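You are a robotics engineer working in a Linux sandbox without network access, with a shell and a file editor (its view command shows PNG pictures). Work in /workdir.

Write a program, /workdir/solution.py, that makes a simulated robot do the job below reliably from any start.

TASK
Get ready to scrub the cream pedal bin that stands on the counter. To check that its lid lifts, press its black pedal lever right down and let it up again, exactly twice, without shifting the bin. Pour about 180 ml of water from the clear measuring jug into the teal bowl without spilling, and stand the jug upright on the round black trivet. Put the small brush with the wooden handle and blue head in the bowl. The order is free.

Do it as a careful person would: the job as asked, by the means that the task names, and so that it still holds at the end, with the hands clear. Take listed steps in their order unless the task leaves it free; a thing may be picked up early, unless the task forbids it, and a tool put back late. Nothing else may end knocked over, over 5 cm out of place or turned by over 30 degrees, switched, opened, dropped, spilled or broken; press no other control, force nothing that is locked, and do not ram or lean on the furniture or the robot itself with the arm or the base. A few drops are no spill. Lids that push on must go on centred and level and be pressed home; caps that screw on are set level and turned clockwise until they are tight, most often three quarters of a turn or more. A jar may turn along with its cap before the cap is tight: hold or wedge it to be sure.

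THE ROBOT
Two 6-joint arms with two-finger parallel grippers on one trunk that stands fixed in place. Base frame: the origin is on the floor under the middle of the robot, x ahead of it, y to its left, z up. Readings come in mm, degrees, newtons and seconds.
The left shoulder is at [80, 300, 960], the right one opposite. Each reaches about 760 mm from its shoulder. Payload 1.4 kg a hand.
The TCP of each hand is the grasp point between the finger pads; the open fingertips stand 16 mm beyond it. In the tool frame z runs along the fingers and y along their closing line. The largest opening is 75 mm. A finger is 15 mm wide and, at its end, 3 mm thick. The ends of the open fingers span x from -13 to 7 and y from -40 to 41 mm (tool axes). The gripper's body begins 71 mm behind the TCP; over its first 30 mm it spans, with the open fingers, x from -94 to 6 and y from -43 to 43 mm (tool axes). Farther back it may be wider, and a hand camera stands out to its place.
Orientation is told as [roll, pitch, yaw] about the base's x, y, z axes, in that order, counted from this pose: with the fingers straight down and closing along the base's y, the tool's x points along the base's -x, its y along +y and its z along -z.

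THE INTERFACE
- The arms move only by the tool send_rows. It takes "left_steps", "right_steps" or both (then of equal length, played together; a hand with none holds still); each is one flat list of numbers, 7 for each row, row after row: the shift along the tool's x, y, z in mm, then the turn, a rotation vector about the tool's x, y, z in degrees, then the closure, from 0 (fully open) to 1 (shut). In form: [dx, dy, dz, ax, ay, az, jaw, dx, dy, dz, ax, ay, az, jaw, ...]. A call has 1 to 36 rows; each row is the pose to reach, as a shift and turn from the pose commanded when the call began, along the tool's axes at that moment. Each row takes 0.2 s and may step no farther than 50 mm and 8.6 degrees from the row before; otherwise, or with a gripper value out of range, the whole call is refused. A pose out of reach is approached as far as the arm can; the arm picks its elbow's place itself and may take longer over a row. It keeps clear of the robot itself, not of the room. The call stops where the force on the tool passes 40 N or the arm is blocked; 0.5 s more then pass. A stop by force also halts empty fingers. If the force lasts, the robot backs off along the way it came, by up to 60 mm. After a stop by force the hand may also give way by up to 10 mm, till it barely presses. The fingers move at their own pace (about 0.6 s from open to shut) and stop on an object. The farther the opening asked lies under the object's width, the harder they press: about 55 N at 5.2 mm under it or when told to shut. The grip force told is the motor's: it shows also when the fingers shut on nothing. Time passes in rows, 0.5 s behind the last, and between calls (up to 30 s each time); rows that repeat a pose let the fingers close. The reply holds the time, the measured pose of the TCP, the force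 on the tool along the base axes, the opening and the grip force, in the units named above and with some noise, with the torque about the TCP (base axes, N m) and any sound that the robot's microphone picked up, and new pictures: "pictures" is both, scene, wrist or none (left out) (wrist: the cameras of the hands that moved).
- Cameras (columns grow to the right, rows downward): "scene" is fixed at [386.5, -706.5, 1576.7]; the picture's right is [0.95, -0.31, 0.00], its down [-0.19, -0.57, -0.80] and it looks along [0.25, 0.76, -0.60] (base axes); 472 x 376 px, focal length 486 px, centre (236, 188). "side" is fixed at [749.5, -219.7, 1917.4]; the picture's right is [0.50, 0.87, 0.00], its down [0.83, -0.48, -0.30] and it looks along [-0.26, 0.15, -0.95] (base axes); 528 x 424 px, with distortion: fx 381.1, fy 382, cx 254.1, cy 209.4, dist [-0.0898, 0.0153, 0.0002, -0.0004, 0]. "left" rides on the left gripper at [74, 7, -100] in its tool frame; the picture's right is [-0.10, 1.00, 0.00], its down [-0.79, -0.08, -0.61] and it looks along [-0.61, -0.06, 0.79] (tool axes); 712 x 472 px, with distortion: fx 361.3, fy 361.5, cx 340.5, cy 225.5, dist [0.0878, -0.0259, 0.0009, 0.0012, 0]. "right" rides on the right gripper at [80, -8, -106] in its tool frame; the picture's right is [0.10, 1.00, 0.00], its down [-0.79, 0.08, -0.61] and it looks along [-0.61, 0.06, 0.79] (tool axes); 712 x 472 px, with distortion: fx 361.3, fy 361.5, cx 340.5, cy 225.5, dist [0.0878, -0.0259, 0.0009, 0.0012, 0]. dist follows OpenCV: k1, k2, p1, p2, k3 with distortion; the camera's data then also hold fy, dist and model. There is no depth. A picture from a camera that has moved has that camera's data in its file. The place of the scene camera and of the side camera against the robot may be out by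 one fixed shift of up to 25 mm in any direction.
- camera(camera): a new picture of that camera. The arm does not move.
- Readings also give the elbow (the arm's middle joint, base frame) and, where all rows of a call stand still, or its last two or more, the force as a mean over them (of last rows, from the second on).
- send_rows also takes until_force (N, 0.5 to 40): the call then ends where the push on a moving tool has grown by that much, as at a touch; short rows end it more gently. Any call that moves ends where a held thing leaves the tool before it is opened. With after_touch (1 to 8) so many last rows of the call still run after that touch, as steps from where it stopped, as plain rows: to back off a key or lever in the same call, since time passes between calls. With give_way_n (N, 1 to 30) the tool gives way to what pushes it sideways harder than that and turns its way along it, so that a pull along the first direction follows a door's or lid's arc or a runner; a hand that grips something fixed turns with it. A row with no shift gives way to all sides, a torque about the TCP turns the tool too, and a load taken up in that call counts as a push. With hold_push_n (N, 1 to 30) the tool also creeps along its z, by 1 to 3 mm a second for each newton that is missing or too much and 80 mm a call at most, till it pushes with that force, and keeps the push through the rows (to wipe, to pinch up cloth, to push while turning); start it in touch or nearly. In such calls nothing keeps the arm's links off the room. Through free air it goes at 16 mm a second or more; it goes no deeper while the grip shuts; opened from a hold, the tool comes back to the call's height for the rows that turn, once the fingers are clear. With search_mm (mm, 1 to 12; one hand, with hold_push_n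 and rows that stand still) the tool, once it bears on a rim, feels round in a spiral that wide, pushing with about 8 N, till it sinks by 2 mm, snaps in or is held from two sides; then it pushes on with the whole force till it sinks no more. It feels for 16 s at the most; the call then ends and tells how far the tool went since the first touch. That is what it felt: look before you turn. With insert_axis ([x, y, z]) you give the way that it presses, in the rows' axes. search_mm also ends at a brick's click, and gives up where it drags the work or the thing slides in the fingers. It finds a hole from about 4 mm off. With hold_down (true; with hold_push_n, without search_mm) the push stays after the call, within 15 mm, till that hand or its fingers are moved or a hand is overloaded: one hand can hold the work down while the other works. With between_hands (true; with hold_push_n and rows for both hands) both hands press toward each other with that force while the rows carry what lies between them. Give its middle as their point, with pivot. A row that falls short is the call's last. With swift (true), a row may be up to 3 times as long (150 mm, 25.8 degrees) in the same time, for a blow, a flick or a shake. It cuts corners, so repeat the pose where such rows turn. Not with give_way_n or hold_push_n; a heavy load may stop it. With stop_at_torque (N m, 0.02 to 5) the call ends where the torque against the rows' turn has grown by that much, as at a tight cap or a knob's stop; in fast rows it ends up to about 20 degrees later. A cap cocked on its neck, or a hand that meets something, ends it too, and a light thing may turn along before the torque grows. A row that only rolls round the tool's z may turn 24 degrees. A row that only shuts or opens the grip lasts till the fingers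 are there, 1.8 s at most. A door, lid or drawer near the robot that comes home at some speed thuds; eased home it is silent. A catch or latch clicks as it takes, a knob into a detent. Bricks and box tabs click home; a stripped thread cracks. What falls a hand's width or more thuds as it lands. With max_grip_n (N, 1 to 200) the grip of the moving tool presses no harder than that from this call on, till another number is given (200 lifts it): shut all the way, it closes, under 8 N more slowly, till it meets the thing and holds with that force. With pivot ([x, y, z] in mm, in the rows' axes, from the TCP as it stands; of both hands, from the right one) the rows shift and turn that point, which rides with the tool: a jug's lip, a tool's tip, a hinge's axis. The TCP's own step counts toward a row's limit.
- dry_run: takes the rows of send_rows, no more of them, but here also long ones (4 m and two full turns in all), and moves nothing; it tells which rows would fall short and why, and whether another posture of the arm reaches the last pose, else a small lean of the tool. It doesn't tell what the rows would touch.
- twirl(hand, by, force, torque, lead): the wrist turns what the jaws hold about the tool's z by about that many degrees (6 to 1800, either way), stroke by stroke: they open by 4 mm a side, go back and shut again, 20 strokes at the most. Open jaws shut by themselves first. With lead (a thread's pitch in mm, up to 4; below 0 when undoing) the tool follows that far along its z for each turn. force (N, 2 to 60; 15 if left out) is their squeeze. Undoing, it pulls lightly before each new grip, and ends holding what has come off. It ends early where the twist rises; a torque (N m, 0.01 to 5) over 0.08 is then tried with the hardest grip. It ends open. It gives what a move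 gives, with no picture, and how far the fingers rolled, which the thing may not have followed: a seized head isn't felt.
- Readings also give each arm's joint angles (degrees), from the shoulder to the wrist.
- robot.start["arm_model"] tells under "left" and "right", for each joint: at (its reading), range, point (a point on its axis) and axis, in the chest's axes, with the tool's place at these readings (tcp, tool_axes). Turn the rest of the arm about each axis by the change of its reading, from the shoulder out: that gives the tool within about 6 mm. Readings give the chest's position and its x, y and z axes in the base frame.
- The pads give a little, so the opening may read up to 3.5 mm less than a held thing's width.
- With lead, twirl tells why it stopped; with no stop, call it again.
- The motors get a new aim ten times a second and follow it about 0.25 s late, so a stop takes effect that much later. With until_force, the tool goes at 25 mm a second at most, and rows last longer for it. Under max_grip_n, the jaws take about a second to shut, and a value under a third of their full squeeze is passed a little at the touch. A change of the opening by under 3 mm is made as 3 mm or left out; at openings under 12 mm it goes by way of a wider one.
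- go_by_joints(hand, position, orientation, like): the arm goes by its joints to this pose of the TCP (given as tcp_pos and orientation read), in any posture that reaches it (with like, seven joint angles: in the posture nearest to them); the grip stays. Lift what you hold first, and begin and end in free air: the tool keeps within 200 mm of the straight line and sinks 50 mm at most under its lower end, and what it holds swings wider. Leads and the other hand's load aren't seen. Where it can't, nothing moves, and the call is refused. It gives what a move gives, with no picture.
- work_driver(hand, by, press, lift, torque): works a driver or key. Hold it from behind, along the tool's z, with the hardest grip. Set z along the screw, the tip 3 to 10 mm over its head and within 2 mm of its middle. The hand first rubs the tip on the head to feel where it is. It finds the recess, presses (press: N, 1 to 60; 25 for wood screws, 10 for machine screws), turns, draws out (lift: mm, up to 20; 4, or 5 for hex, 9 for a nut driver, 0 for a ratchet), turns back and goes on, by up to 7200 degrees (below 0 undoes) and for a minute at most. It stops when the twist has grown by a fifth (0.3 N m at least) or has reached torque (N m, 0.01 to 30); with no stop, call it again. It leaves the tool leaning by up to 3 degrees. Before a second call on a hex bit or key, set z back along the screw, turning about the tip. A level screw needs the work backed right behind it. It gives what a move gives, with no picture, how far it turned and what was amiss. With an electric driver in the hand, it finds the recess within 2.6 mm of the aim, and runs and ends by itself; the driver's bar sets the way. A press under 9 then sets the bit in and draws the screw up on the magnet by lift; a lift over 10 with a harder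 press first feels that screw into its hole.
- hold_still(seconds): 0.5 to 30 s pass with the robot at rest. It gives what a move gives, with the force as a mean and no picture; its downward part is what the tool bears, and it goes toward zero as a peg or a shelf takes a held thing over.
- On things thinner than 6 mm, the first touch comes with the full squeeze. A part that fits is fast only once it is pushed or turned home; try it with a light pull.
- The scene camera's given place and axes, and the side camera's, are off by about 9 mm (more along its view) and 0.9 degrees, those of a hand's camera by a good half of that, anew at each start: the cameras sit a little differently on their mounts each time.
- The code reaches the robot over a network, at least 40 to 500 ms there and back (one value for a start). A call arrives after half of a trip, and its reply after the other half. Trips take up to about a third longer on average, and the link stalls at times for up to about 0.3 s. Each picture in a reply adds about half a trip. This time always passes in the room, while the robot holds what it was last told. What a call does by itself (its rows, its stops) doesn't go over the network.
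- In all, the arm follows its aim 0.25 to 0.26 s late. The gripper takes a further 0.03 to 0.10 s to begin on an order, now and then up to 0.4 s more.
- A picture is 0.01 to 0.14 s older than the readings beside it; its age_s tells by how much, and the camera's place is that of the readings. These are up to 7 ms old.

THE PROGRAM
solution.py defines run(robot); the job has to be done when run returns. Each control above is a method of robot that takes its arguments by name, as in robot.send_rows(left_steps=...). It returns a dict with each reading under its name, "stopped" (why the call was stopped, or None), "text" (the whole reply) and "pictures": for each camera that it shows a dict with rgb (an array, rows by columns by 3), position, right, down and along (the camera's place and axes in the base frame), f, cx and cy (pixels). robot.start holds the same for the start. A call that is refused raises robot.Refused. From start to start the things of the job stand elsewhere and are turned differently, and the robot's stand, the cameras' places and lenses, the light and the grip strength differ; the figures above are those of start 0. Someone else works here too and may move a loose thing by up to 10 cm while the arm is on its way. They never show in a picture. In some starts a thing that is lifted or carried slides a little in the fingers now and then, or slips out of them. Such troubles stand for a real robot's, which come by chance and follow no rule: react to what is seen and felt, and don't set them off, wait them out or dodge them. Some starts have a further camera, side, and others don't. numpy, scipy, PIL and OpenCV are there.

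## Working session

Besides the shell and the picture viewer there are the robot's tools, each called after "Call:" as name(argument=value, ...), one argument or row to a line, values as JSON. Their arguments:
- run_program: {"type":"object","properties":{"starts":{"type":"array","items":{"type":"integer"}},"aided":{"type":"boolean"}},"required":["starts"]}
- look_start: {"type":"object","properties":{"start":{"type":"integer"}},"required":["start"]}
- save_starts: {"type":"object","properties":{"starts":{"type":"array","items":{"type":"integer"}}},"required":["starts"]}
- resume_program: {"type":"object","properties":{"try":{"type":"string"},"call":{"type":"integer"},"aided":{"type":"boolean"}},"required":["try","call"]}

Start 0 reads:
t: 0.0
left_tcp_pos: [397.6, 297.4, 885.3]
left_orientation: [-0.4, -0.1, -0.5]
left_ft_force: [-0.6, 0.1, -0.4]
left_torque: [-0.02, 0.0, 0.02]
left_width: 74.9
left_gripper_force: 0.1
left_joint angles: [0.3, 26.7, 0.0, 93.2, 60.0, 89.6, -0.2]
left_elbow: [198.8, 298.9, 1196.0]
right_tcp_pos: [306.7, -300.4, 884.5]
right_orientation: [-0.4, -0.3, 0.5]
right_ft_force: [0.4, 0.2, -0.8]
right_torque: [-0.01, -0.01, 0.0]
right_width: 74.9
right_gripper_force: 0.1
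right_joint angles: [0.2, 7.9, 0.0, 118.3, 53.5, 90.4, -0.2]
right_elbow: [116.0, -299.9, 1220.9]
chest position: [0.0, -0.1, 959.9]
chest axes: [[1.0, 0.0, 0.0], [0.0, 1.0, 0.0], [0.0, 0.0, 1.0]]
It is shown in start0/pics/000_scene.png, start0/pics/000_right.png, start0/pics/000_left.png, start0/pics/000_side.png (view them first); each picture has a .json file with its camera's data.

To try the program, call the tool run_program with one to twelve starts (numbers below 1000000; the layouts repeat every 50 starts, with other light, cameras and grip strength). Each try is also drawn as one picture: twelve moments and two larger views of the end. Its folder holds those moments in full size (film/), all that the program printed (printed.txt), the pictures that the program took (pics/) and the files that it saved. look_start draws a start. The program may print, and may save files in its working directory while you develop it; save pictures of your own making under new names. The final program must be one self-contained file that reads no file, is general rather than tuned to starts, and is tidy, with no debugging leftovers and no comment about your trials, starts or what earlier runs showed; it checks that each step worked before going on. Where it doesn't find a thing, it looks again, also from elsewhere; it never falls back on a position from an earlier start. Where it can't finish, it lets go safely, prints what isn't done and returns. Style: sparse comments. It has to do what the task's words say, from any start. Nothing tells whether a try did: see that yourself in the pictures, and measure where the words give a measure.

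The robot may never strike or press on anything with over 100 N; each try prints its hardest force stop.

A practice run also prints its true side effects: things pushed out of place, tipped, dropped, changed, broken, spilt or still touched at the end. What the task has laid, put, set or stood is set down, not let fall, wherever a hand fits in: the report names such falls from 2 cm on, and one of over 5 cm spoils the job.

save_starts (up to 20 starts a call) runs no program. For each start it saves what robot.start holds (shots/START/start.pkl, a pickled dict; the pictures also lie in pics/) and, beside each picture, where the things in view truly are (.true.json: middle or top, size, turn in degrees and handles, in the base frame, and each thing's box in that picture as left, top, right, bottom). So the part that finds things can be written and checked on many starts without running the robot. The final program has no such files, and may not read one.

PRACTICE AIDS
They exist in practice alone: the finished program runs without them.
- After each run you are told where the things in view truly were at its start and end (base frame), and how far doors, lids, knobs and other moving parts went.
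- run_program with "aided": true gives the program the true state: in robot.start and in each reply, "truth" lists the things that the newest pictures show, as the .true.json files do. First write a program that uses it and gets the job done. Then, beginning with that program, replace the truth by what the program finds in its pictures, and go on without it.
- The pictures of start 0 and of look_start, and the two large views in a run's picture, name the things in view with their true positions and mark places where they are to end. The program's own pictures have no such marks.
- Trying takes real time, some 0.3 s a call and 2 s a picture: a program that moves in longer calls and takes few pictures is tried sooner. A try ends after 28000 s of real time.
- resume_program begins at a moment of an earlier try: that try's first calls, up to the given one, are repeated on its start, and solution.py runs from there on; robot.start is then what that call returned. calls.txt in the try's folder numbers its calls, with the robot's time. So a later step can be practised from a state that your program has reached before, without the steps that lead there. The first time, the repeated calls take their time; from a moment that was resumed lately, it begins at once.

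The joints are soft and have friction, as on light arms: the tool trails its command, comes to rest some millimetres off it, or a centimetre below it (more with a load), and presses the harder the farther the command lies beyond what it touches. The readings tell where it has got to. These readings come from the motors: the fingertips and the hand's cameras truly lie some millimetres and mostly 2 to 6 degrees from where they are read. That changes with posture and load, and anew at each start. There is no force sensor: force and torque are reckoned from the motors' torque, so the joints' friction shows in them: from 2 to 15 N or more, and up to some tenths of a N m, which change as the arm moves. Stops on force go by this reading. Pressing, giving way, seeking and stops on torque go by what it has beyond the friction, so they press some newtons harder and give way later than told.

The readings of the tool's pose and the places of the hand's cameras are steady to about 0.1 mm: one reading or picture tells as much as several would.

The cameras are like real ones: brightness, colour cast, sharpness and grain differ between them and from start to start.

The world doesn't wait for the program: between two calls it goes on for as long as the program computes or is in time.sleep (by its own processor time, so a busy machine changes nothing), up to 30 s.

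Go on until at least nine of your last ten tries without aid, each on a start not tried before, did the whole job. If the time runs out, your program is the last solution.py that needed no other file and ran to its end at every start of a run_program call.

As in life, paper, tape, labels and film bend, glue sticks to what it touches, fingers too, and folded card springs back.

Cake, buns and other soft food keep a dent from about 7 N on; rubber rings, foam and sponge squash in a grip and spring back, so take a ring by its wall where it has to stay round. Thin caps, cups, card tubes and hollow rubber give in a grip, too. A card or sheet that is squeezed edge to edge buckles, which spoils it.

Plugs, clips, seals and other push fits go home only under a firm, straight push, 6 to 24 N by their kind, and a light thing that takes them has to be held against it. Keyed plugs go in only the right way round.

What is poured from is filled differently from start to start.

```bash
cd /workdir; ls -laR . | head -50; cat start0/pics/*.json; nproc; free -g; python3 -c "import cv2, scipy, numpy, sys; print(cv2.__version__, scipy.__version__, numpy.__version__, sys.version)"; pip list 2>/dev/null
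```

```text
.:
total 16
drwxr-xr-x  4 agent agent 4096 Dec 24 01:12 .
drwxr-xr-x 22 root  root  4096 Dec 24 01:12 ..
drwxr-xr-x  2 agent agent 4096 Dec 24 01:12 pics
drwxr-xr-x  3 agent agent 4096 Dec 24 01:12 start0

./pics:
total 8
drwxr-xr-x 2 agent agent 4096 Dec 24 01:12 .
drwxr-xr-x 4 agent agent 4096 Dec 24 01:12 ..

./start0:
total 12
drwxr-xr-x 3 agent agent 4096 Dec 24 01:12 .
drwxr-xr-x 4 agent agent 4096 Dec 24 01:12 ..
drwxr-xr-x 2 agent agent 4096 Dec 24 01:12 pics

./start0/pics:
total 1456
drwxr-xr-x 2 agent agent   4096 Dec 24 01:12 .
drwxr-xr-x 3 agent agent   4096 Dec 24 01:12 ..
-rw-r--r-- 1 agent agent    275 Jan  1  1970 000_left.json
-rw-r--r-- 1 agent agent 389694 Jan  1  1970 000_left.png
-rw-r--r-- 1 agent agent    273 Jan  1  1970 000_right.json
-rw-r--r-- 1 agent agent 408151 Jan  1  1970 000_right.png
-rw-r--r-- 1 agent agent    197 Jan  1  1970 000_scene.json
-rw-r--r-- 1 agent agent 295127 Jan  1  1970 000_scene.png
-rw-r--r-- 1 agent agent    274 Jan  1  1970 000_side.json
-rw-r--r-- 1 agent agent 363259 Jan  1  1970 000_side.png
{"position": [323.3, 305.8, 984.7], "right": [0.1072, 0.9942, -0.0055], "down": [0.7855, -0.0812, 0.6136], "along": [0.6096, -0.0701, -0.7897], "f": 361.3, "cx": 340.5, "cy": 225.5, "fy": 361.5, "dist": [0.0878, -0.0259, 0.0009, 0.0012, 0], "model": "radial", "age_s": 0.034}{"position": [227.2, -308.1, 990.3], "right": [-0.1044, 0.9945, -0.0062], "down": [0.7838, 0.086, 0.615], "along": [0.6121, 0.0594, -0.7886], "f": 361.3, "cx": 340.5, "cy": 225.5, "fy": 361.5, "dist": [0.0878, -0.0259, 0.0009, 0.0012, 0], "model": "radial", "age_s": 0.027}{"position": [386.5, -706.5, 1576.7], "right": [0.9497, -0.3131, 0.0], "down": [-0.1866, -0.5661, -0.8029], "along": [0.2514, 0.7626, -0.5961], "f": 486.4, "cx": 236.0, "cy":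 188.0, "age_s": 0.021}{"position": [749.5, -219.7, 1917.4], "right": [0.5012, 0.8653, 0.0], "down": [0.826, -0.4784, -0.2982], "along": [-0.2581, 0.1495, -0.9545], "f": 381.1, "cx": 254.1, "cy": 209.4, "fy": 382.0, "dist": [-0.0898, 0.0153, 0.0002, -0.0004, 0], "model": "radial", "age_s": 0.046}2
               total        used        free      shared  buff/cache   available
Mem:               3           0           3           0           0           3
Swap:              0           0           0
4.12.0 1.16.1 2.3.5 3.13.15 (main, Aug  5 2026, 12:25:43) [GCC 15.3.0]
```

View /workdir/start0/pics/000_scene.png

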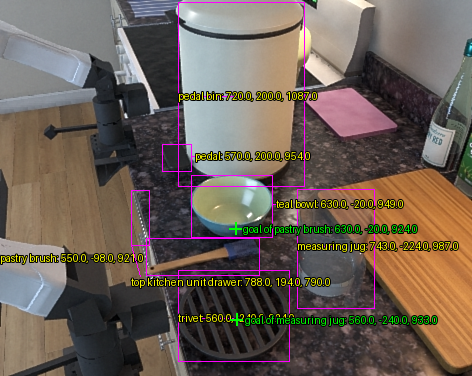

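View /workdir/start0/pics/000_right.png

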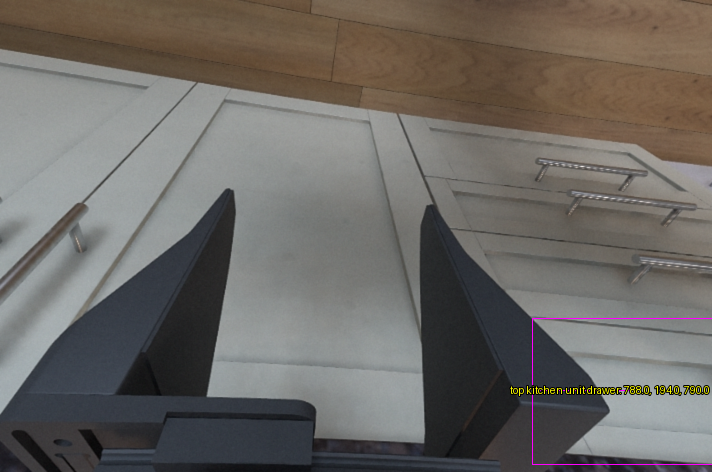

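View /workdir/start0/pics/000_left.png

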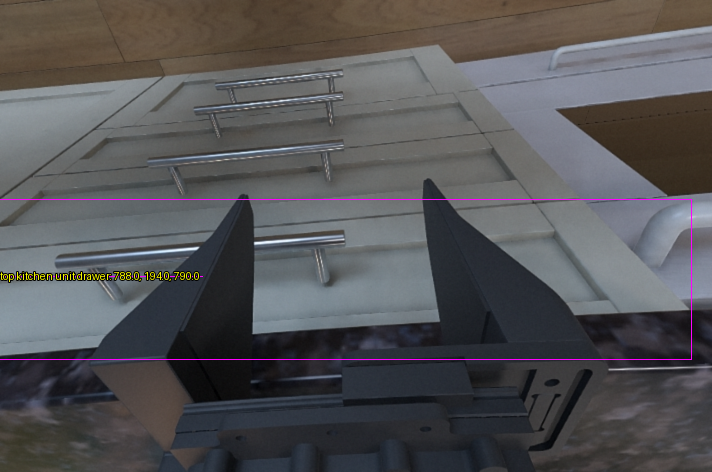

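View /workdir/start0/pics/000_side.png

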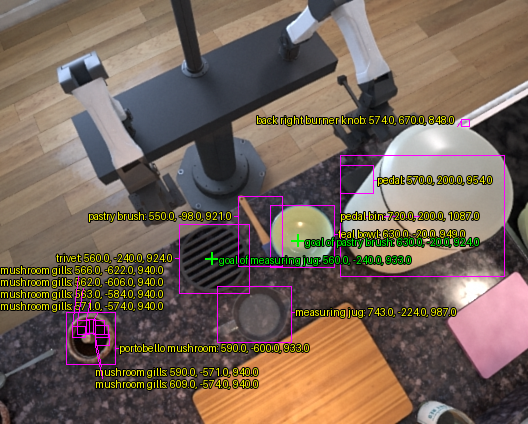

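Call:
save_starts(
  starts=[0,1,2,3,4,5,6,7,8,9,10,11,12,13,14,15,16,17,18,19],
)

```text
shots/0: start.pkl, pics/000_scene.true.json, pics/000_right.true.json, pics/000_left.true.json, pics/000_side.true.json
shots/1: start.pkl, pics/000_scene.true.json, pics/000_right.true.json, pics/000_left.true.json, pics/000_side.true.json
shots/2: start.pkl, pics/000_scene.true.json, pics/000_right.true.json, pics/000_left.true.json, pics/000_side.true.json
shots/3: start.pkl, pics/000_scene.true.json, pics/000_right.true.json, pics/000_left.true.json, pics/000_side.true.json
shots/4: start.pkl, pics/000_scene.true.json, pics/000_right.true.json, pics/000_left.true.json, pics/000_side.true.json
shots/5: start.pkl, pics/000_scene.true.json, pics/000_right.true.json, pics/000_left.true.json, pics/000_side.true.json
shots/6: start.pkl, pics/000_scene.true.json, pics/000_right.true.json, pics/000_left.true.json, pics/000_side.true.json
shots/7: start.pkl, pics/000_scene.true.json, pics/000_right.true.json, pics/000_left.true.json, pics/000_side.true.json
shots/8: start.pkl, pics/000_scene.true.json, pics/000_right.true.json, pics/000_left.true.json, pics/000_side.true.json
shots/9: start.pkl, pics/000_scene.true.json, pics/000_right.true.json, pics/000_left.true.json, pics/000_side.true.json
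shots/10: start.pkl, pics/000_scene.true.json, pics/000_right.true.json, pics/000_left.true.json, pics/000_side.true.json
shots/11: start.pkl, pics/000_scene.true.json, pics/000_right.true.json, pics/000_left.true.json, pics/000_side.true.json
shots/12: start.pkl, pics/000_scene.true.json, pics/000_right.true.json, pics/000_left.true.json, pics/000_side.true.json
shots/13: start.pkl, pics/000_scene.true.json, pics/000_right.true.json, pics/000_left.true.json, pics/000_side.true.json
shots/14: start.pkl, pics/000_scene.true.json, pics/000_right.true.json, pics/000_left.true.json, pics/000_side.true.json
shots/15: start.pkl, pics/000_scene.true.json, pics/000_right.true.json, pics/000_left.true.json, pics/000_side.true.json
shots/16: start.pkl, pics/000_scene.true.json, pics/000_right.true.json, pics/000_left.true.json, pics/000_side.true.json
shots/17: start.pkl, pics/000_scene.true.json, pics/000_right.true.json, pics/000_left.true.json, pics/000_side.true.json
shots/18: start.pkl, pics/000_scene.true.json, pics/000_right.true.json, pics/000_left.true.json, pics/000_side.true.json
shots/19: start.pkl, pics/000_scene.true.json, pics/000_right.true.json, pics/000_left.true.json, pics/000_side.true.json
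```

```bash
cd /workdir; ls shots/0 shots/0/pics; cat shots/0/pics/000_scene.true.json; echo; cat shots/0/pics/000_side.true.json; echo; python3 -c "
import pickle
s=pickle.load(open('shots/0/start.pkl','rb'))
for k,v in s.items():
    if k=='pictures':
        for c,p in v.items(): print(c,{a:(b if a!='rgb' else b.shape) for a,b in p.items()})
    else: print(k,repr(v))
"
```

```text
shots/0:
pics
start.pkl

shots/0/pics:
000_left.json
000_left.png
000_left.true.json
000_right.json
000_right.png
000_right.true.json
000_scene.json
000_scene.png
000_scene.true.json
000_side.json
000_side.png
000_side.true.json
{"time_s": 0.0, "things": [{"name": "pedal", "centre": [570.0, 200.0, 954.0], "handles": [[567.0, 200.0, 959.0]], "moves": "turns", "axis": [0.0, -1.0, 0.0], "pivot": [815.0, 200.0, 951.0], "now": -0.0, "shut_open": [0.0, 6.0], "box": [162, 144, 191, 171]}, {"name": "measuring jug", "centre": [743.0, -224.0, 987.0], "size": [173.0, 120.0, 145.0], "yaw": -96.0, "tilt": 0, "foot_top_z": [915.0, 1060.0], "handles": [[735.0, -304.0, 995.0]], "box": [297, 189, 374, 308]}, {"name": "teal bowl", "centre": [630.0, -20.0, 949.0], "size": [158.0, 156.0, 67.0], "yaw": -90.0, "tilt": 0, "foot_top_z": [915.0, 982.0], "box": [191, 175, 272, 237]}, {"name": "trivet", "top": [560.0, -240.0, 933.0], "size": [122.0, 122.0], "yaw": -90.0}, {"name": "pastry brush", "centre": [550.0, -98.0, 921.0], "size": [206.0, 36.0, 11.0], "yaw": 0.0, "tilt": 0, "foot_top_z": [915.0, 926.0], "handles": [[511.0, -98.0, 920.0]], "box": [146, 238, 259, 275]}, {"name": "trivet", "centre": [560.0, -240.0, 924.0], "size": [180.0, 180.0, 18.0], "yaw": -90.0, "tilt": 0, "foot_top_z": [915.0, 933.0], "box": [178, 270, 289, 361]}, {"name": "pedal bin", "centre": [720.0, 200.0, 1087.0], "size": [250.0, 250.0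, 345.0], "yaw": -90.0, "tilt": 0, "foot_top_z": [915.0, 1260.0], "box": [178, 2, 304, 186]}, {"name": "mushroom gills", "centre": [571.0, -574.0, 940.0], "size": [34.0, 29.0, 10.0], "yaw": -90.0, "tilt": 2, "foot_top_z": [935.0, 945.0]}, {"name": "mushroom gills", "centre": [563.0, -584.0, 940.0], "size": [27.0, 34.0, 10.0], "yaw": -90.0, "tilt": 2, "foot_top_z": [935.0, 945.0]}, {"name": "mushroom gills", "centre": [590.0, -571.0, 940.0], "size": [31.0, 24.0, 10.0], "yaw": -90.0, "tilt": 2, "foot_top_z": [935.0, 945.0]}, {"name": "mushroom gills", "centre": [562.0, -606.0, 940.0], "size": [24.0, 32.0, 10.0], "yaw": -90.0, "tilt": 2, "foot_top_z": [935.0, 945.0]}, {"name": "mushroom gills", "centre": [609.0, -574.0, 940.0], "size": [34.0, 29.0, 10.0], "yaw": -90.0, "tilt": 2, "foot_top_z": [935.0, 945.0]}, {"name": "back right burner knob", "centre": [574.0, 670.0, 848.0], "handles": [[572.0, 670.0, 848.0]], "moves": "turns", "axis": [1.0, 0.0, 0.0], "pivot": [587.0, 670.0, 848.0], "now": 0.0, "shut_open": [0.0, 190.0]}, {"name": "top kitchen unit drawer", "centre": [788.0, 194.0, 790.0], "handles": [[470.0, 194.0, 810.0]], "moves": "slides", "axis": [-1.0, 0.0, 0.0], "now": 0.0, "shut_open": [0.0, 635.0], "box": [131, 190, 149, 245]}, {"name": "portobello mushroom", "centre": [590.0, -600.0, 933.0], "size": [118.0, 115.0, 37.0], "yaw": -90.0, "tilt": 0, "foot_top_z": [915.0, 952.0]}, {"name": "mushroom gills", "centre": [566.0, -622.0, 940.0], "size": [31.0, 33.0, 10.0], "yaw": -90.0, "tilt": 2, "foot_top_z": [935.0, 945.0]}]}
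{"time_s": 0.0, "things": [{"name": "pedal", "centre": [570.0, 200.0, 954.0], "handles": [[567.0, 200.0, 959.0]], "moves": "turns", "axis": [0.0, -1.0, 0.0], "pivot": [815.0, 200.0, 951.0], "now": -0.0, "shut_open": [0.0, 6.0], "box": [340, 165, 373, 193]}, {"name": "measuring jug", "centre": [743.0, -224.0, 987.0], "size": [173.0, 120.0, 145.0], "yaw": -96.0, "tilt": 0, "foot_top_z": [915.0, 1060.0], "handles": [[735.0, -304.0, 995.0]], "box": [217, 286, 291, 342]}, {"name": "teal bowl", "centre": [630.0, -20.0, 949.0], "size": [158.0, 156.0, 67.0], "yaw": -90.0, "tilt": 0, "foot_top_z": [915.0, 982.0], "box": [270, 205, 334, 267]}, {"name": "trivet", "top": [560.0, -240.0, 933.0], "size": [122.0, 122.0], "yaw": -90.0}, {"name": "pastry brush", "centre": [550.0, -98.0, 921.0], "size": [206.0, 36.0, 11.0], "yaw": 0.0, "tilt": 0, "foot_top_z": [915.0, 926.0], "handles": [[511.0, -98.0, 920.0]], "box": [238, 196, 282, 266]}, {"name": "trivet", "centre": [560.0, -240.0, 924.0], "size": [180.0, 180.0, 18.0], "yaw": -90.0, "tilt": 0, "foot_top_z": [915.0, 933.0], "box": [179, 224, 249, 293]}, {"name": "pedal bin", "centre": [720.0, 200.0, 1087.0], "size": [250.0, 250.0, 345.0], "yaw": -90.0, "tilt": 0, "foot_top_z": [915.0, 1260.0], "box": [340, 155, 504, 276]}, {"name": "mushroom gills", "centre": [571.0, -574.0, 940.0], "size": [34.0, 29.0, 10.0], "yaw": -90.0, "tilt": 2, "foot_top_z": [935.0, 945.0], "box": [93, 320, 104, 334]}, {"name": "mushroom gills", "centre": [563.0, -584.0, 940.0], "size": [27.0, 34.0, 10.0], "yaw": -90.0, "tilt": 2, "foot_top_z": [935.0, 945.0], "box": [86, 319, 95, 333]}, {"name": "mushroom gills", "centre": [590.0, -571.0, 940.0], "size": [31.0, 24.0, 10.0], "yaw": -90.0, "tilt": 2, "foot_top_z": [935.0, 945.0], "box": [95, 325, 108, 337]}, {"name":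 "mushroom gills", "centre": [562.0, -606.0, 940.0], "size": [24.0, 32.0, 10.0], "yaw": -90.0, "tilt": 2, "foot_top_z": [935.0, 945.0], "box": [77, 320, 89, 334]}, {"name": "mushroom gills", "centre": [609.0, -574.0, 940.0], "size": [34.0, 29.0, 10.0], "yaw": -90.0, "tilt": 2, "foot_top_z": [935.0, 945.0], "box": [95, 334, 109, 345]}, {"name": "back right burner knob", "centre": [574.0, 670.0, 848.0], "handles": [[572.0, 670.0, 848.0]], "moves": "turns", "axis": [1.0, 0.0, 0.0], "pivot": [587.0, 670.0, 848.0], "now": 0.0, "shut_open": [0.0, 190.0], "box": [461, 119, 469, 126]}, {"name": "top kitchen unit drawer", "centre": [788.0, 194.0, 790.0], "handles": [[470.0, 194.0, 810.0]], "moves": "slides", "axis": [-1.0, 0.0, 0.0], "now": 0.0, "shut_open": [0.0, 635.0]}, {"name": "portobello mushroom", "centre": [590.0, -600.0, 933.0], "size": [118.0, 115.0, 37.0], "yaw": -90.0, "tilt": 0, "foot_top_z": [915.0, 952.0], "box": [66, 312, 115, 364]}, {"name": "mushroom gills", "centre": [566.0, -622.0, 940.0], "size": [31.0, 33.0, 10.0], "yaw": -90.0, "tilt": 2, "foot_top_z": [935.0, 945.0], "box": [72, 326, 85, 337]}]}
stopped None
text 't: 0.0\nleft_tcp_pos: [397.6, 297.4, 885.3]\nleft_orientation: [-0.4, -0.1, -0.5]\nleft_ft_force: [-0.6, 0.1, -0.4]\nleft_torque: [-0.02, 0.0, 0.02]\nleft_width: 74.9\nleft_gripper_force: 0.1\nleft_joint angles: [0.3, 26.7, 0.0, 93.2, 60.0, 89.6, -0.2]\nleft_elbow: [198.8, 298.9, 1196.0]\nright_tcp_pos: [306.7, -300.4, 884.5]\nright_orientation: [-0.4, -0.3, 0.5]\nright_ft_force: [0.4, 0.2, -0.8]\nright_torque: [-0.01, -0.01, 0.0]\nright_width: 74.9\nright_gripper_force: 0.1\nright_joint angles: [0.2, 7.9, 0.0, 118.3, 53.5, 90.4, -0.2]\nright_elbow: [116.0, -299.9, 1220.9]\nchest position: [0.0, -0.1, 959.9]\nchest axes: [[1.0, 0.0, 0.0], [0.0, 1.0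, 0.0], [0.0, 0.0, 1.0]]'
t 0.0
left_tcp_pos [397.6, 297.4, 885.3]
left_orientation [-0.4, -0.1, -0.5]
left_ft_force [-0.6, 0.1, -0.4]
left_torque [-0.02, 0.0, 0.02]
left_width 74.9
left_gripper_force 0.1
left_joint angles [0.3, 26.7, 0.0, 93.2, 60.0, 89.6, -0.2]
left_elbow [198.8, 298.9, 1196.0]
right_tcp_pos [306.7, -300.4, 884.5]
right_orientation [-0.4, -0.3, 0.5]
right_ft_force [0.4, 0.2, -0.8]
right_torque [-0.01, -0.01, 0.0]
right_width 74.9
right_gripper_force 0.1
right_joint angles [0.2, 7.9, 0.0, 118.3, 53.5, 90.4, -0.2]
right_elbow [116.0, -299.9, 1220.9]
chest position [0.0, -0.1, 959.9]
chest axes [[1.0, 0.0, 0.0], [0.0, 1.0, 0.0], [0.0, 0.0, 1.0]]
scene {'position': array([ 386.5, -706.5, 1576.7]), 'right': array([ 0.9497, -0.3131,  0.    ]), 'down': array([-0.1866, -0.5661, -0.8029]), 'along': array([ 0.2514,  0.7626, -0.5961]), 'f': 486.4, 'cx': 236.0, 'cy': 188.0, 'age_s': 0.021, 'rgb': (376, 472, 3)}
right {'position': array([ 227.2, -308.1,  990.3]), 'right': array([-0.1044,  0.9945, -0.0062]), 'down': array([0.7838, 0.086 , 0.615 ]), 'along': array([ 0.6121,  0.0594, -0.7886]), 'f': 361.3, 'cx': 340.5, 'cy': 225.5, 'fy': 361.5, 'dist': array([ 0.0878, -0.0259,  0.0009,  0.0012,  0.    ]), 'model': 'radial', 'age_s': 0.027, 'rgb': (472, 712, 3)}
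left {'position': array([323.3, 305.8, 984.7]), 'right': array([ 0.1072,  0.9942, -0.0055]), 'down': array([ 0.7855, -0.0812,  0.6136]), 'along': array([ 0.6096, -0.0701, -0.7897]), 'f': 361.3, 'cx': 340.5, 'cy': 225.5, 'fy': 361.5, 'dist': array([ 0.0878, -0.0259,  0.0009,  0.0012,  0.    ]), 'model': 'radial', 'age_s': 0.034, 'rgb': (472, 712, 3)}
side {'position': array([ 749.5, -219.7, 1917.4]), 'right': array([0.5012, 0.8653, 0.    ]), 'down': array([ 0.826 , -0.4784, -0.2982]), 'along': array([-0.2581,  0.1495, -0.9545]), 'f': 381.1, 'cx': 254.1, 'cy': 209.4, 'fy': 382.0, 'dist': array([-0.0898,  0.0153,  0.0002, -0.0004,  0.    ]), 'model': 'radial', 'age_s': 0.046, 'rgb': (424, 528, 3)}
arm_model {'left': {'at': [0.29, 26.72, 0.0, 93.16, 59.99, 89.65, -0.22], 'range': [[-148.0, 173.0], [-88.0, 118.0], [0.0, 0.0], [2.0, 175.0], [-88.0, 88.0], [2.0, 178.0], [-118.0, 118.0]], 'point': [[60.0, 300.0, -40.9], [80.0, 299.9, 0.0], [80.0, 299.9, 0.0], [198.7, 299.3, 235.8], [441.0, 298.0, 165.8], [480.7, 297.9, 91.8], [441.3, 297.8, 56.5]], 'axis': [[0.0, 0.0, -1.0], [0.0051, 1.0, 0.0], [0.0, 0.0, 0.0], [0.0051, 1.0, 0.0], [0.0051, 1.0, 0.0], [1.0, -0.0051, 0.0022], [-0.0021, 0.0062, 1.0]], 'slides': [False, False, False, False, False, False, False], 'tcp': [397.5, 297.4, -74.6], 'tool_axes': [[-1.0, 0.0089, -0.0022], [0.0089, 0.9999, -0.0062], [0.0021, -0.0062, -1.0]]}, 'right': {'at': [0.21, 7.91, 0.0, 118.32, 53.47, 90.37, -0.24], 'range': [[-148.0, 173.0], [-88.0, 118.0], [0.0, 0.0], [2.0, 175.0], [-88.0, 88.0], [2.0, 178.0], [-118.0, 118.0]], 'point': [[60.0, -300.0, -40.9], [80.0, -299.9, 0.0], [80.0, -299.9, 0.0], [116.3, -299.8, 261.5], [349.4, -298.9, 165.1], [389.3, -298.8, 91.3], [350.0, -299.2, 55.8]], 'axis': [[0.0, 0.0, 1.0], [-0.0037, 1.0, 0.0], [0.0, 0.0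, 0.0], [-0.0037, 1.0, 0.0], [-0.0037, 1.0, 0.0], [-1.0, -0.0037, -0.0052], [0.0053, -0.0064, -1.0]], 'slides': [False, False, False, False, False, False, False], 'tcp': [306.7, -300.3, -75.4], 'tool_axes': [[-1.0, -0.0079, -0.0052], [-0.0078, 0.9999, -0.0065], [0.0053, -0.0064, -1.0]]}}
```

```bash
cd /workdir; mkdir -p dev view; cat > dev/summ.py <<'E'
import pickle,json,sys,glob,numpy as np
for i in sorted(int(p.split('/')[-1]) for p in glob.glob('shots/*')):
    s=pickle.load(open(f'shots/{i}/start.pkl','rb'))
    t=json.load(open(f'shots/{i}/pics/000_scene.true.json'))['things']
    print('---',i,list(s['pictures']),s['left_tcp_pos'],s['right_tcp_pos'],s['chest position'],'scene',s['pictures']['scene']['position'],s['pictures']['scene']['rgb'].shape,s['pictures']['scene']['f'], s['pictures']['left']['rgb'].shape,s['pictures']['left']['f'])
    for x in t:
        if x['name'] in('pedal','measuring jug','teal bowl','trivet','pastry brush','pedal bin') and 'centre' in x:
            print('   ',x['name'],x['centre'],x.get('size'),x.get('yaw'),x.get('handles'),x.get('foot_top_z'),x.get('pivot',''),x.get('shut_open',''))
    print('    other',sorted({x['name'] for x in t}-{'pedal','measuring jug','teal bowl','trivet','pastry brush','pedal bin'}))
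E
python3 dev/summ.py
cat > dev/mont.py <<'E'
import pickle,sys,cv2,numpy as np
def mont(ims,cols,w,h):
    out=[]
    for im in ims:
        k=min(w/im.shape[1],h/im.shape[0]); r=cv2.resize(im,None,fx=k,fy=k,interpolation=cv2.INTER_AREA if k<1 else cv2.INTER_CUBIC)
        c=np.zeros((h,w,3),np.uint8); c[:min(h,r.shape[0]),:min(w,r.shape[1])]=r[:h,:w]; out.append(c)
    while len(out)%cols: out.append(np.zeros((h,w,3),np.uint8))
    return np.vstack([np.hstack(out[i:i+cols]) for i in range(0,len(out),cols)])
if __name__=='__main__':
    cam=sys.argv[1]; ids=sys.argv[3:]
    ims=[]
    for i in ids:
        s=pickle.load(open(f'shots/{i}/start.pkl','rb'))
        if cam in s['pictures']:
            im=s['pictures'][cam]['rgb'][...,::-1].copy(); cv2.putText(im,i,(5,25),0,0.9,(0,255,255),2); ims.append(im)
    cv2.imwrite(sys.argv[2],mont(ims,3,620,460))
E
python3 dev/mont.py scene view/a.png 0 1 2 3 4 5 6 7 8; python3 dev/mont.py side view/b.png 0 1 2 3 4 5 6 7 8
```

```text
--- 0 ['scene', 'right', 'left', 'side'] [397.6, 297.4, 885.3] [306.7, -300.4, 884.5] [0.0, -0.1, 959.9] scene [ 386.5 -706.5 1576.7] (376, 472, 3) 486.4 (472, 712, 3) 361.3
    pedal [570.0, 200.0, 954.0] None None [[567.0, 200.0, 959.0]] None [815.0, 200.0, 951.0] [0.0, 6.0]
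    measuring jug [743.0, -224.0, 987.0] [173.0, 120.0, 145.0] -96.0 [[735.0, -304.0, 995.0]] [915.0, 1060.0]  
    teal bowl [630.0, -20.0, 949.0] [158.0, 156.0, 67.0] -90.0 None [915.0, 982.0]  
    pastry brush [550.0, -98.0, 921.0] [206.0, 36.0, 11.0] 0.0 [[511.0, -98.0, 920.0]] [915.0, 926.0]  
    trivet [560.0, -240.0, 924.0] [180.0, 180.0, 18.0] -90.0 None [915.0, 933.0]  
    pedal bin [720.0, 200.0, 1087.0] [250.0, 250.0, 345.0] -90.0 None [915.0, 1260.0]  
    other ['back right burner knob', 'mushroom gills', 'portobello mushroom', 'top kitchen unit drawer']
--- 1 ['scene', 'right', 'left', 'side'] [397.0, 299.8, 885.1] [306.4, -298.0, 884.5] [0.2, 0.0, 960.0] scene [ 720.6 -724.4 1528. ] (376, 472, 3) 454.8 (472, 712, 3) 361.3
    pedal [570.0, 250.0, 954.0] None None [[567.0, 250.0, 959.0]] None [815.0, 250.0, 951.0] [0.0, 6.0]
    measuring jug [730.0, -165.0, 987.0] [173.0, 120.0, 145.0] -90.0 [[730.0, -245.0, 995.0]] [915.0, 1060.0]  
    teal bowl [630.0, 30.0, 949.0] [158.0, 156.0, 67.0] -90.0 None [915.0, 982.0]  
    pastry brush [550.0, -48.0, 921.0] [206.0, 36.0, 11.0] 0.0 [[511.0, -48.0, 920.0]] [915.0, 926.0]  
    trivet [551.0, -228.0, 924.0] [180.0, 180.0, 18.0] -89.0 None [915.0, 933.0]  
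    pedal bin [720.0, 250.0, 1087.0] [250.0, 250.0, 345.0] -90.0 None [915.0, 1260.0]  
    other ['front right burner knob', 'mushroom gills', 'mushroom stem', 'portobello mushroom']
--- 2 ['scene', 'right', 'left', 'side'] [305.0, 300.1, 1032.9] [237.9, -462.0, 1034.3] [0.1, -0.1, 960.0] scene [  91.6 -428.3 1821.1] (376, 472, 3) 344.6 (472, 712, 3) 361.3
    pedal [470.0, 250.0, 954.0] None None [[467.0, 250.0, 959.0]] None [715.0, 250.0, 951.0] [0.0, 6.0]
    measuring jug [630.0, -165.0, 987.0] [173.0, 120.0, 145.0] -90.0 [[630.0, -245.0, 995.0]] [915.0, 1060.0]  
    teal bowl [530.0, 30.0, 949.0] [158.0, 156.0, 67.0] -90.0 None [915.0, 982.0]  
    pastry brush [450.0, -48.0, 921.0] [206.0, 36.0, 11.0] 0.0 [[411.0, -48.0, 920.0]] [915.0, 926.0]  
    trivet [441.0, -260.0, 924.0] [180.0, 180.0, 18.0] -177.0 None [915.0, 933.0]  
    other ['mushroom gills', 'mushroom stem', 'portobello mushroom']
--- 3 ['scene', 'right', 'left', 'side'] [397.3, 297.7, 885.9] [306.7, -300.2, 884.7] [0.1, 0.1, 960.0] scene [ 163.1 -337.5 1788.6] (376, 472, 3) 445.1 (472, 712, 3) 361.3
    pedal [570.0, 250.0, 954.0] None None [[567.0, 250.0, 959.0]] None [815.0, 250.0, 951.0] [0.0, 6.0]
    measuring jug [742.0, -189.0, 987.0] [173.0, 120.0, 145.0] -85.0 [[749.0, -269.0, 995.0]] [915.0, 1060.0]  
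    teal bowl [630.0, 30.0, 949.0] [158.0, 156.0, 67.0] -90.0 None [915.0, 982.0]  
    pastry brush [559.0, -88.0, 921.0] [206.0, 36.0, 11.0] -3.0 [[520.0, -86.0, 920.0]] [915.0, 926.0]  
    trivet [547.0, -275.0, 924.0] [180.0, 180.0, 18.0] 76.0 None [915.0, 933.0]  
    pedal bin [720.0, 250.0, 1087.0] [250.0, 250.0, 345.0] -90.0 None [915.0, 1260.0]  
    other ['mushroom gills', 'mushroom stem', 'portobello mushroom']
--- 4 ['scene', 'right', 'left', 'side'] [305.9, 300.8, 884.8] [306.8, -300.2, 884.5] [0.0, -0.1, 960.0] scene [  63.9  714.9 1946.7] (376, 472, 3) 504.3 (472, 712, 3) 361.3
    pedal [520.0, 200.0, 954.0] None None [[517.0, 200.0, 959.0]] None [765.0, 200.0, 951.0] [0.0, 6.0]
    measuring jug [695.0, -240.0, 987.0] [173.0, 120.0, 145.0] -89.0 [[697.0, -320.0, 995.0]] [915.0, 1060.0]  
    teal bowl [580.0, -20.0, 949.0] [158.0, 156.0, 67.0] -90.0 None [915.0, 982.0]  
    pastry brush [500.0, -98.0, 921.0] [206.0, 36.0, 11.0] 0.0 [[461.0, -98.0, 920.0]] [915.0, 926.0]  
    trivet [486.0, -247.0, 924.0] [180.0, 180.0, 18.0] -172.0 None [915.0, 933.0]  
    pedal bin [670.0, 200.0, 1087.0] [250.0, 250.0, 345.0] -90.0 None [915.0, 1260.0]  
    other ['back right burner knob', 'front right burner knob', 'left pot cupboard door', 'mushroom gills', 'mushroom stem', 'portobello mushroom']
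--- 5 ['scene', 'right', 'left', 'side'] [396.8, 300.5, 885.3] [307.2, -301.8, 884.6] [-0.1, -0.1, 960.0] scene [ 621.9 -764.6 1518.5] (376, 472, 3) 480.2 (472, 712, 3) 361.3
    pedal [570.0, 250.0, 954.0] None None [[567.0, 250.0, 959.0]] None [815.0, 250.0, 951.0] [0.0, 6.0]
    measuring jug [735.0, -267.0, 987.0] [173.0, 120.0, 145.0] 97.0 [[725.0, -188.0, 995.0]] [915.0, 1060.0]  
    teal bowl [630.0, 30.0, 949.0] [158.0, 156.0, 67.0] -90.0 None [915.0, 982.0]  
    pastry brush [550.0, -48.0, 921.0] [206.0, 36.0, 11.0] 0.0 [[511.0, -48.0, 920.0]] [915.0, 926.0]  
    trivet [560.0, -190.0, 924.0] [180.0, 180.0, 18.0] -90.0 None [915.0, 933.0]  
    pedal bin [720.0, 250.0, 1087.0] [250.0, 250.0, 345.0] -90.0 None [915.0, 1260.0]  
    other ['front right burner knob', 'mushroom gills', 'mushroom stem', 'portobello mushroom']
--- 6 ['scene', 'right', 'left', 'side'] [397.4, 302.0, 885.6] [306.8, -299.0, 884.7] [0.1, 0.1, 959.9] scene [ 101.3 -484.3 1657.7] (376, 472, 3) 366.4 (472, 712, 3) 361.3
    pedal [570.0, 250.0, 954.0] None None [[567.0, 250.0, 959.0]] None [815.0, 250.0, 951.0] [0.0, 6.0]
    measuring jug [730.0, -165.0, 987.0] [173.0, 120.0, 145.0] -90.0 [[730.0, -245.0, 995.0]] [915.0, 1060.0]  
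    teal bowl [630.0, 30.0, 949.0] [158.0, 156.0, 67.0] -90.0 None [915.0, 982.0]  
    pastry brush [550.0, -48.0, 921.0] [206.0, 36.0, 11.0] 0.0 [[511.0, -48.0, 920.0]] [915.0, 926.0]  
    trivet [547.0, -199.0, 924.0] [180.0, 180.0, 18.0] -169.0 None [915.0, 933.0]  
    pedal bin [720.0, 250.0, 1087.0] [250.0, 250.0, 345.0] -90.0 None [915.0, 1260.0]  
    other ['mushroom gills', 'mushroom stem', 'portobello mushroom']
--- 7 ['scene', 'right', 'left', 'side'] [304.4, 298.0, 888.5] [293.2, -376.1, 884.5] [0.1, -0.1, 959.9] scene [ 155.  -505.7 1744.4] (376, 472, 3) 362.0 (472, 712, 3) 361.3
    pedal [470.0, 250.0, 954.0] None None [[467.0, 250.0, 959.0]] None [715.0, 250.0, 951.0] [0.0, 6.0]
    measuring jug [630.0, -165.0, 987.0] [173.0, 120.0, 145.0] -90.0 [[630.0, -245.0, 995.0]] [915.0, 1060.0]  
    teal bowl [530.0, 30.0, 949.0] [158.0, 156.0, 67.0] -90.0 None [915.0, 982.0]  
    pastry brush [450.0, -48.0, 921.0] [206.0, 36.0, 11.0] 0.0 [[411.0, -48.0, 920.0]] [915.0, 926.0]  
    trivet [452.0, -214.0, 924.0] [180.0, 180.0, 18.0] -179.0 None [915.0, 933.0]  
    other ['mushroom gills', 'mushroom stem', 'portobello mushroom']
--- 8 ['scene', 'right', 'left', 'side'] [306.6, 300.9, 885.8] [292.3, -377.9, 884.2] [0.0, 0.1, 960.1] scene [ 166.5 -688.3 2073.5] (376, 472, 3) 496.8 (472, 712, 3) 361.3
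    pedal [470.0, 250.0, 954.0] None None [[467.0, 250.0, 959.0]] None [715.0, 250.0, 951.0] [0.0, 6.0]
    measuring jug [617.0, -169.0, 987.0] [173.0, 120.0, 145.0] 89.0 [[619.0, -89.0, 995.0]] [915.0, 1060.0]  
    teal bowl [530.0, 30.0, 949.0] [158.0, 156.0, 67.0] -90.0 None [915.0, 982.0]  
    pastry brush [450.0, -48.0, 921.0] [206.0, 36.0, 11.0] 0.0 [[411.0, -48.0, 920.0]] [915.0, 926.0]  
    trivet [439.0, -214.0, 924.0] [180.0, 180.0, 18.0] 83.0 None [915.0, 933.0]  
    other ['mushroom gills', 'mushroom stem', 'portobello mushroom']
--- 9 ['scene', 'right', 'left', 'side'] [305.4, 300.3, 885.1] [290.2, -377.6, 884.7] [0.1, 0.1, 960.2] scene [  88.4 -605.1 1632.7] (376, 472, 3) 361.2 (472, 712, 3) 361.3
    pedal [470.0, 250.0, 954.0] None None [[467.0, 250.0, 959.0]] None [715.0, 250.0, 951.0] [0.0, 6.0]
    measuring jug [630.0, -165.0, 987.0] [173.0, 120.0, 145.0] -90.0 [[630.0, -245.0, 995.0]] [915.0, 1060.0]  
    teal bowl [530.0, 30.0, 949.0] [158.0, 156.0, 67.0] -90.0 None [915.0, 982.0]  
    pastry brush [450.0, -48.0, 921.0] [206.0, 36.0, 11.0] 0.0 [[411.0, -48.0, 920.0]] [915.0, 926.0]  
    trivet [448.0, -199.0, 924.0] [180.0, 180.0, 18.0] -100.0 None [915.0, 933.0]  
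    other ['mushroom gills', 'mushroom stem', 'portobello mushroom']
--- 10 ['scene', 'right', 'left', 'side'] [306.1, 302.7, 1033.3] [237.5, -462.5, 1034.6] [-0.1, 0.0, 960.1] scene [  43.7 -411.9 1805.8] (376, 472, 3) 351.8 (472, 712, 3) 361.3
    pedal [470.0, 250.0, 954.0] None None [[467.0, 250.0, 959.0]] None [715.0, 250.0, 951.0] [0.0, 6.0]
    measuring jug [630.0, -165.0, 987.0] [173.0, 120.0, 145.0] -90.0 [[630.0, -245.0, 995.0]] [915.0, 1060.0]  
    teal bowl [530.0, 30.0, 949.0] [158.0, 156.0, 67.0] -90.0 None [915.0, 982.0]  
    pastry brush [450.0, -48.0, 921.0] [206.0, 36.0, 11.0] 0.0 [[411.0, -48.0, 920.0]] [915.0, 926.0]  
    trivet [451.0, -278.0, 924.0] [180.0, 180.0, 18.0] -82.0 None [915.0, 933.0]  
    other ['mushroom gills', 'mushroom stem', 'portobello mushroom']
--- 11 ['scene', 'right', 'left', 'side'] [306.9, 300.0, 884.5] [304.9, -299.3, 884.3] [-0.1, -0.2, 959.9] scene [ 129.6  525.4 1640.8] (376, 472, 3) 378.9 (472, 712, 3) 361.3
    pedal [520.0, 300.0, 954.0] None None [[517.0, 300.0, 959.0]] None [765.0, 300.0, 951.0] [0.0, 6.0]
    measuring jug [699.0, -132.0, 987.0] [173.0, 120.0, 145.0] -90.0 [[699.0, -212.0, 995.0]] [915.0, 1060.0]  
    teal bowl [580.0, 80.0, 949.0] [158.0, 156.0, 67.0] -90.0 None [915.0, 982.0]  
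    pastry brush [500.0, 2.0, 921.0] [206.0, 36.0, 11.0] 0.0 [[461.0, 2.0, 920.0]] [915.0, 926.0]  
    trivet [534.0, -170.0, 924.0] [180.0, 180.0, 18.0] -179.0 None [915.0, 933.0]  
    other ['mushroom gills', 'mushroom stem', 'portobello mushroom']
--- 12 ['scene', 'right', 'left', 'side'] [306.8, 297.8, 885.4] [306.6, -300.0, 884.5] [-0.1, 0.1, 960.2] scene [ 358.6  536.8 1727. ] (376, 472, 3) 422.7 (472, 712, 3) 361.3
    pedal [520.0, 300.0, 954.0] None None [[517.0, 300.0, 959.0]] None [765.0, 300.0, 951.0] [0.0, 6.0]
    measuring jug [680.0, -115.0, 987.0] [173.0, 120.0, 145.0] -90.0 [[680.0, -195.0, 995.0]] [915.0, 1060.0]  
    teal bowl [580.0, 80.0, 949.0] [158.0, 156.0, 67.0] -90.0 None [915.0, 982.0]  
    pastry brush [500.0, 2.0, 921.0] [206.0, 36.0, 11.0] 0.0 [[461.0, 2.0, 920.0]] [915.0, 926.0]  
    trivet [493.0, -208.0, 924.0] [180.0, 180.0, 18.0] 2.0 None [915.0, 933.0]  
    other ['mushroom gills', 'mushroom stem', 'portobello mushroom']
--- 13 ['scene', 'right', 'left', 'side'] [399.6, 297.1, 885.3] [305.5, -302.5, 884.3] [-0.1, -0.0, 960.0] scene [ 359.3 -696.  1579.5] (376, 472, 3) 457.2 (472, 712, 3) 361.3
    pedal [570.0, 200.0, 954.0] None None [[567.0, 200.0, 959.0]] None [815.0, 200.0, 951.0] [0.0, 6.0]
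    measuring jug [730.0, -215.0, 987.0] [173.0, 120.0, 145.0] -90.0 [[730.0, -295.0, 995.0]] [915.0, 1060.0]  
    teal bowl [630.0, -20.0, 949.0] [158.0, 156.0, 67.0] -90.0 None [915.0, 982.0]  
    pastry brush [550.0, -98.0, 921.0] [206.0, 36.0, 11.0] 0.0 [[511.0, -98.0, 920.0]] [915.0, 926.0]  
    trivet [541.0, -268.0, 924.0] [180.0, 180.0, 18.0] -172.0 None [915.0, 933.0]  
    pedal bin [720.0, 200.0, 1087.0] [250.0, 250.0, 345.0] -90.0 None [915.0, 1260.0]  
    other ['front right burner knob', 'left pot cupboard door', 'portobello mushroom', 'top kitchen unit drawer']
--- 14 ['scene', 'right', 'left', 'side'] [307.0, 302.1, 884.3] [292.7, -378.2, 884.6] [-0.1, 0.0, 960.1] scene [ 246.6 -628.8 1680.9] (376, 472, 3) 492.1 (472, 712, 3) 361.3
    pedal [470.0, 250.0, 954.0] None None [[467.0, 250.0, 959.0]] None [715.0, 250.0, 951.0] [0.0, 6.0]
    measuring jug [630.0, -165.0, 987.0] [173.0, 120.0, 145.0] -90.0 [[630.0, -245.0, 995.0]] [915.0, 1060.0]  
    teal bowl [530.0, 30.0, 949.0] [158.0, 156.0, 67.0] -90.0 None [915.0, 982.0]  
    pastry brush [450.0, -48.0, 921.0] [206.0, 36.0, 11.0] 0.0 [[411.0, -48.0, 920.0]] [915.0, 926.0]  
    trivet [457.0, -211.0, 924.0] [180.0, 180.0, 18.0] -175.0 None [915.0, 933.0]  
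    other ['mushroom gills', 'mushroom stem', 'portobello mushroom']
--- 15 ['scene', 'right', 'left', 'side'] [399.0, 297.5, 885.6] [306.6, -298.7, 884.5] [-0.1, 0.1, 959.9] scene [ 258.3 -482.7 1752.1] (376, 472, 3) 494.6 (472, 712, 3) 361.3
    pedal [570.0, 250.0, 954.0] None None [[567.0, 250.0, 959.0]] None [815.0, 250.0, 951.0] [0.0, 6.0]
    measuring jug [730.0, -165.0, 987.0] [173.0, 120.0, 145.0] -90.0 [[730.0, -245.0, 995.0]] [915.0, 1060.0]  
    teal bowl [630.0, 30.0, 949.0] [158.0, 156.0, 67.0] -90.0 None [915.0, 982.0]  
    pastry brush [550.0, -48.0, 921.0] [206.0, 36.0, 11.0] 0.0 [[511.0, -48.0, 920.0]] [915.0, 926.0]  
    trivet [545.0, -193.0, 924.0] [180.0, 180.0, 18.0] 5.0 None [915.0, 933.0]  
    pedal bin [720.0, 250.0, 1087.0] [250.0, 250.0, 345.0] -90.0 None [915.0, 1260.0]  
    other ['front right burner knob', 'mushroom gills', 'mushroom stem', 'portobello mushroom']
--- 16 ['scene', 'right', 'left', 'side'] [306.4, 300.3, 1032.0] [236.7, -463.2, 1034.4] [0.0, -0.2, 960.1] scene [ 316.1 -664.2 1733.6] (376, 472, 3) 456.2 (472, 712, 3) 361.3
    pedal [470.0, 200.0, 954.0] None None [[467.0, 200.0, 959.0]] None [715.0, 200.0, 951.0] [0.0, 6.0]
    measuring jug [630.0, -215.0, 987.0] [173.0, 120.0, 145.0] -90.0 [[630.0, -295.0, 995.0]] [915.0, 1060.0]  
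    teal bowl [530.0, -20.0, 949.0] [158.0, 156.0, 67.0] -90.0 None [915.0, 982.0]  
    pastry brush [450.0, -98.0, 921.0] [206.0, 36.0, 11.0] 0.0 [[411.0, -98.0, 920.0]] [915.0, 926.0]  
    trivet [443.0, -289.0, 924.0] [180.0, 180.0, 18.0] 0.0 None [915.0, 933.0]  
    other ['mushroom gills', 'mushroom stem', 'portobello mushroom']
--- 17 ['scene', 'right', 'left', 'side'] [397.1, 303.2, 885.5] [308.2, -299.4, 884.4] [-0.2, 0.1, 960.0] scene [ 396.  -827.2 1967. ] (376, 472, 3) 516.5 (472, 712, 3) 361.3
    pedal [570.0, 250.0, 954.0] None None [[567.0, 250.0, 959.0]] None [815.0, 250.0, 951.0] [0.0, 6.0]
    measuring jug [728.0, -207.0, 987.0] [173.0, 120.0, 145.0] -95.0 [[720.0, -287.0, 995.0]] [915.0, 1060.0]  
    teal bowl [630.0, 30.0, 949.0] [158.0, 156.0, 67.0] -90.0 None [915.0, 982.0]  
    pastry brush [550.0, -48.0, 921.0] [206.0, 36.0, 11.0] 0.0 [[511.0, -48.0, 920.0]] [915.0, 926.0]  
    trivet [534.0, -174.0, 924.0] [180.0, 180.0, 18.0] -1.0 None [915.0, 933.0]  
    pedal bin [720.0, 250.0, 1087.0] [250.0, 250.0, 345.0] -90.0 None [915.0, 1260.0]  
    other ['mushroom gills', 'mushroom stem', 'portobello mushroom', 'top kitchen unit drawer']
--- 18 ['scene', 'right', 'left', 'side'] [305.4, 300.2, 884.8] [293.4, -378.7, 884.5] [-0.1, -0.0, 960.0] scene [ 698.2 -608.9 1676.2] (376, 472, 3) 432.6 (472, 712, 3) 361.3
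    pedal [470.0, 250.0, 954.0] None None [[467.0, 250.0, 959.0]] None [715.0, 250.0, 951.0] [0.0, 6.0]
    measuring jug [630.0, -165.0, 987.0] [173.0, 120.0, 145.0] -90.0 [[630.0, -245.0, 995.0]] [915.0, 1060.0]  
    teal bowl [530.0, 30.0, 949.0] [158.0, 156.0, 67.0] -90.0 None [915.0, 982.0]  
    pastry brush [450.0, -48.0, 921.0] [206.0, 36.0, 11.0] 0.0 [[411.0, -48.0, 920.0]] [915.0, 926.0]  
    trivet [448.0, -241.0, 924.0] [180.0, 180.0, 18.0] -80.0 None [915.0, 933.0]  
    other ['mushroom gills', 'mushroom stem', 'portobello mushroom']
--- 19 ['scene', 'right', 'left', 'side'] [309.4, 299.3, 886.7] [292.9, -378.3, 884.4] [0.0, 0.1, 960.1] scene [  42.6 -678.4 2034.5] (376, 472, 3) 514.5 (472, 712, 3) 361.3
    pedal [470.0, 250.0, 954.0] None None [[467.0, 250.0, 959.0]] None [715.0, 250.0, 951.0] [0.0, 6.0]
    measuring jug [630.0, -165.0, 987.0] [173.0, 120.0, 145.0] -90.0 [[630.0, -245.0, 995.0]] [915.0, 1060.0]  
    teal bowl [530.0, 30.0, 949.0] [158.0, 156.0, 67.0] -90.0 None [915.0, 982.0]  
    pastry brush [450.0, -48.0, 921.0] [206.0, 36.0, 11.0] 0.0 [[411.0, -48.0, 920.0]] [915.0, 926.0]  
    trivet [449.0, -249.0, 924.0] [180.0, 180.0, 18.0] -1.0 None [915.0, 933.0]  
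    other ['mushroom gills', 'mushroom stem', 'portobello mushroom']
```

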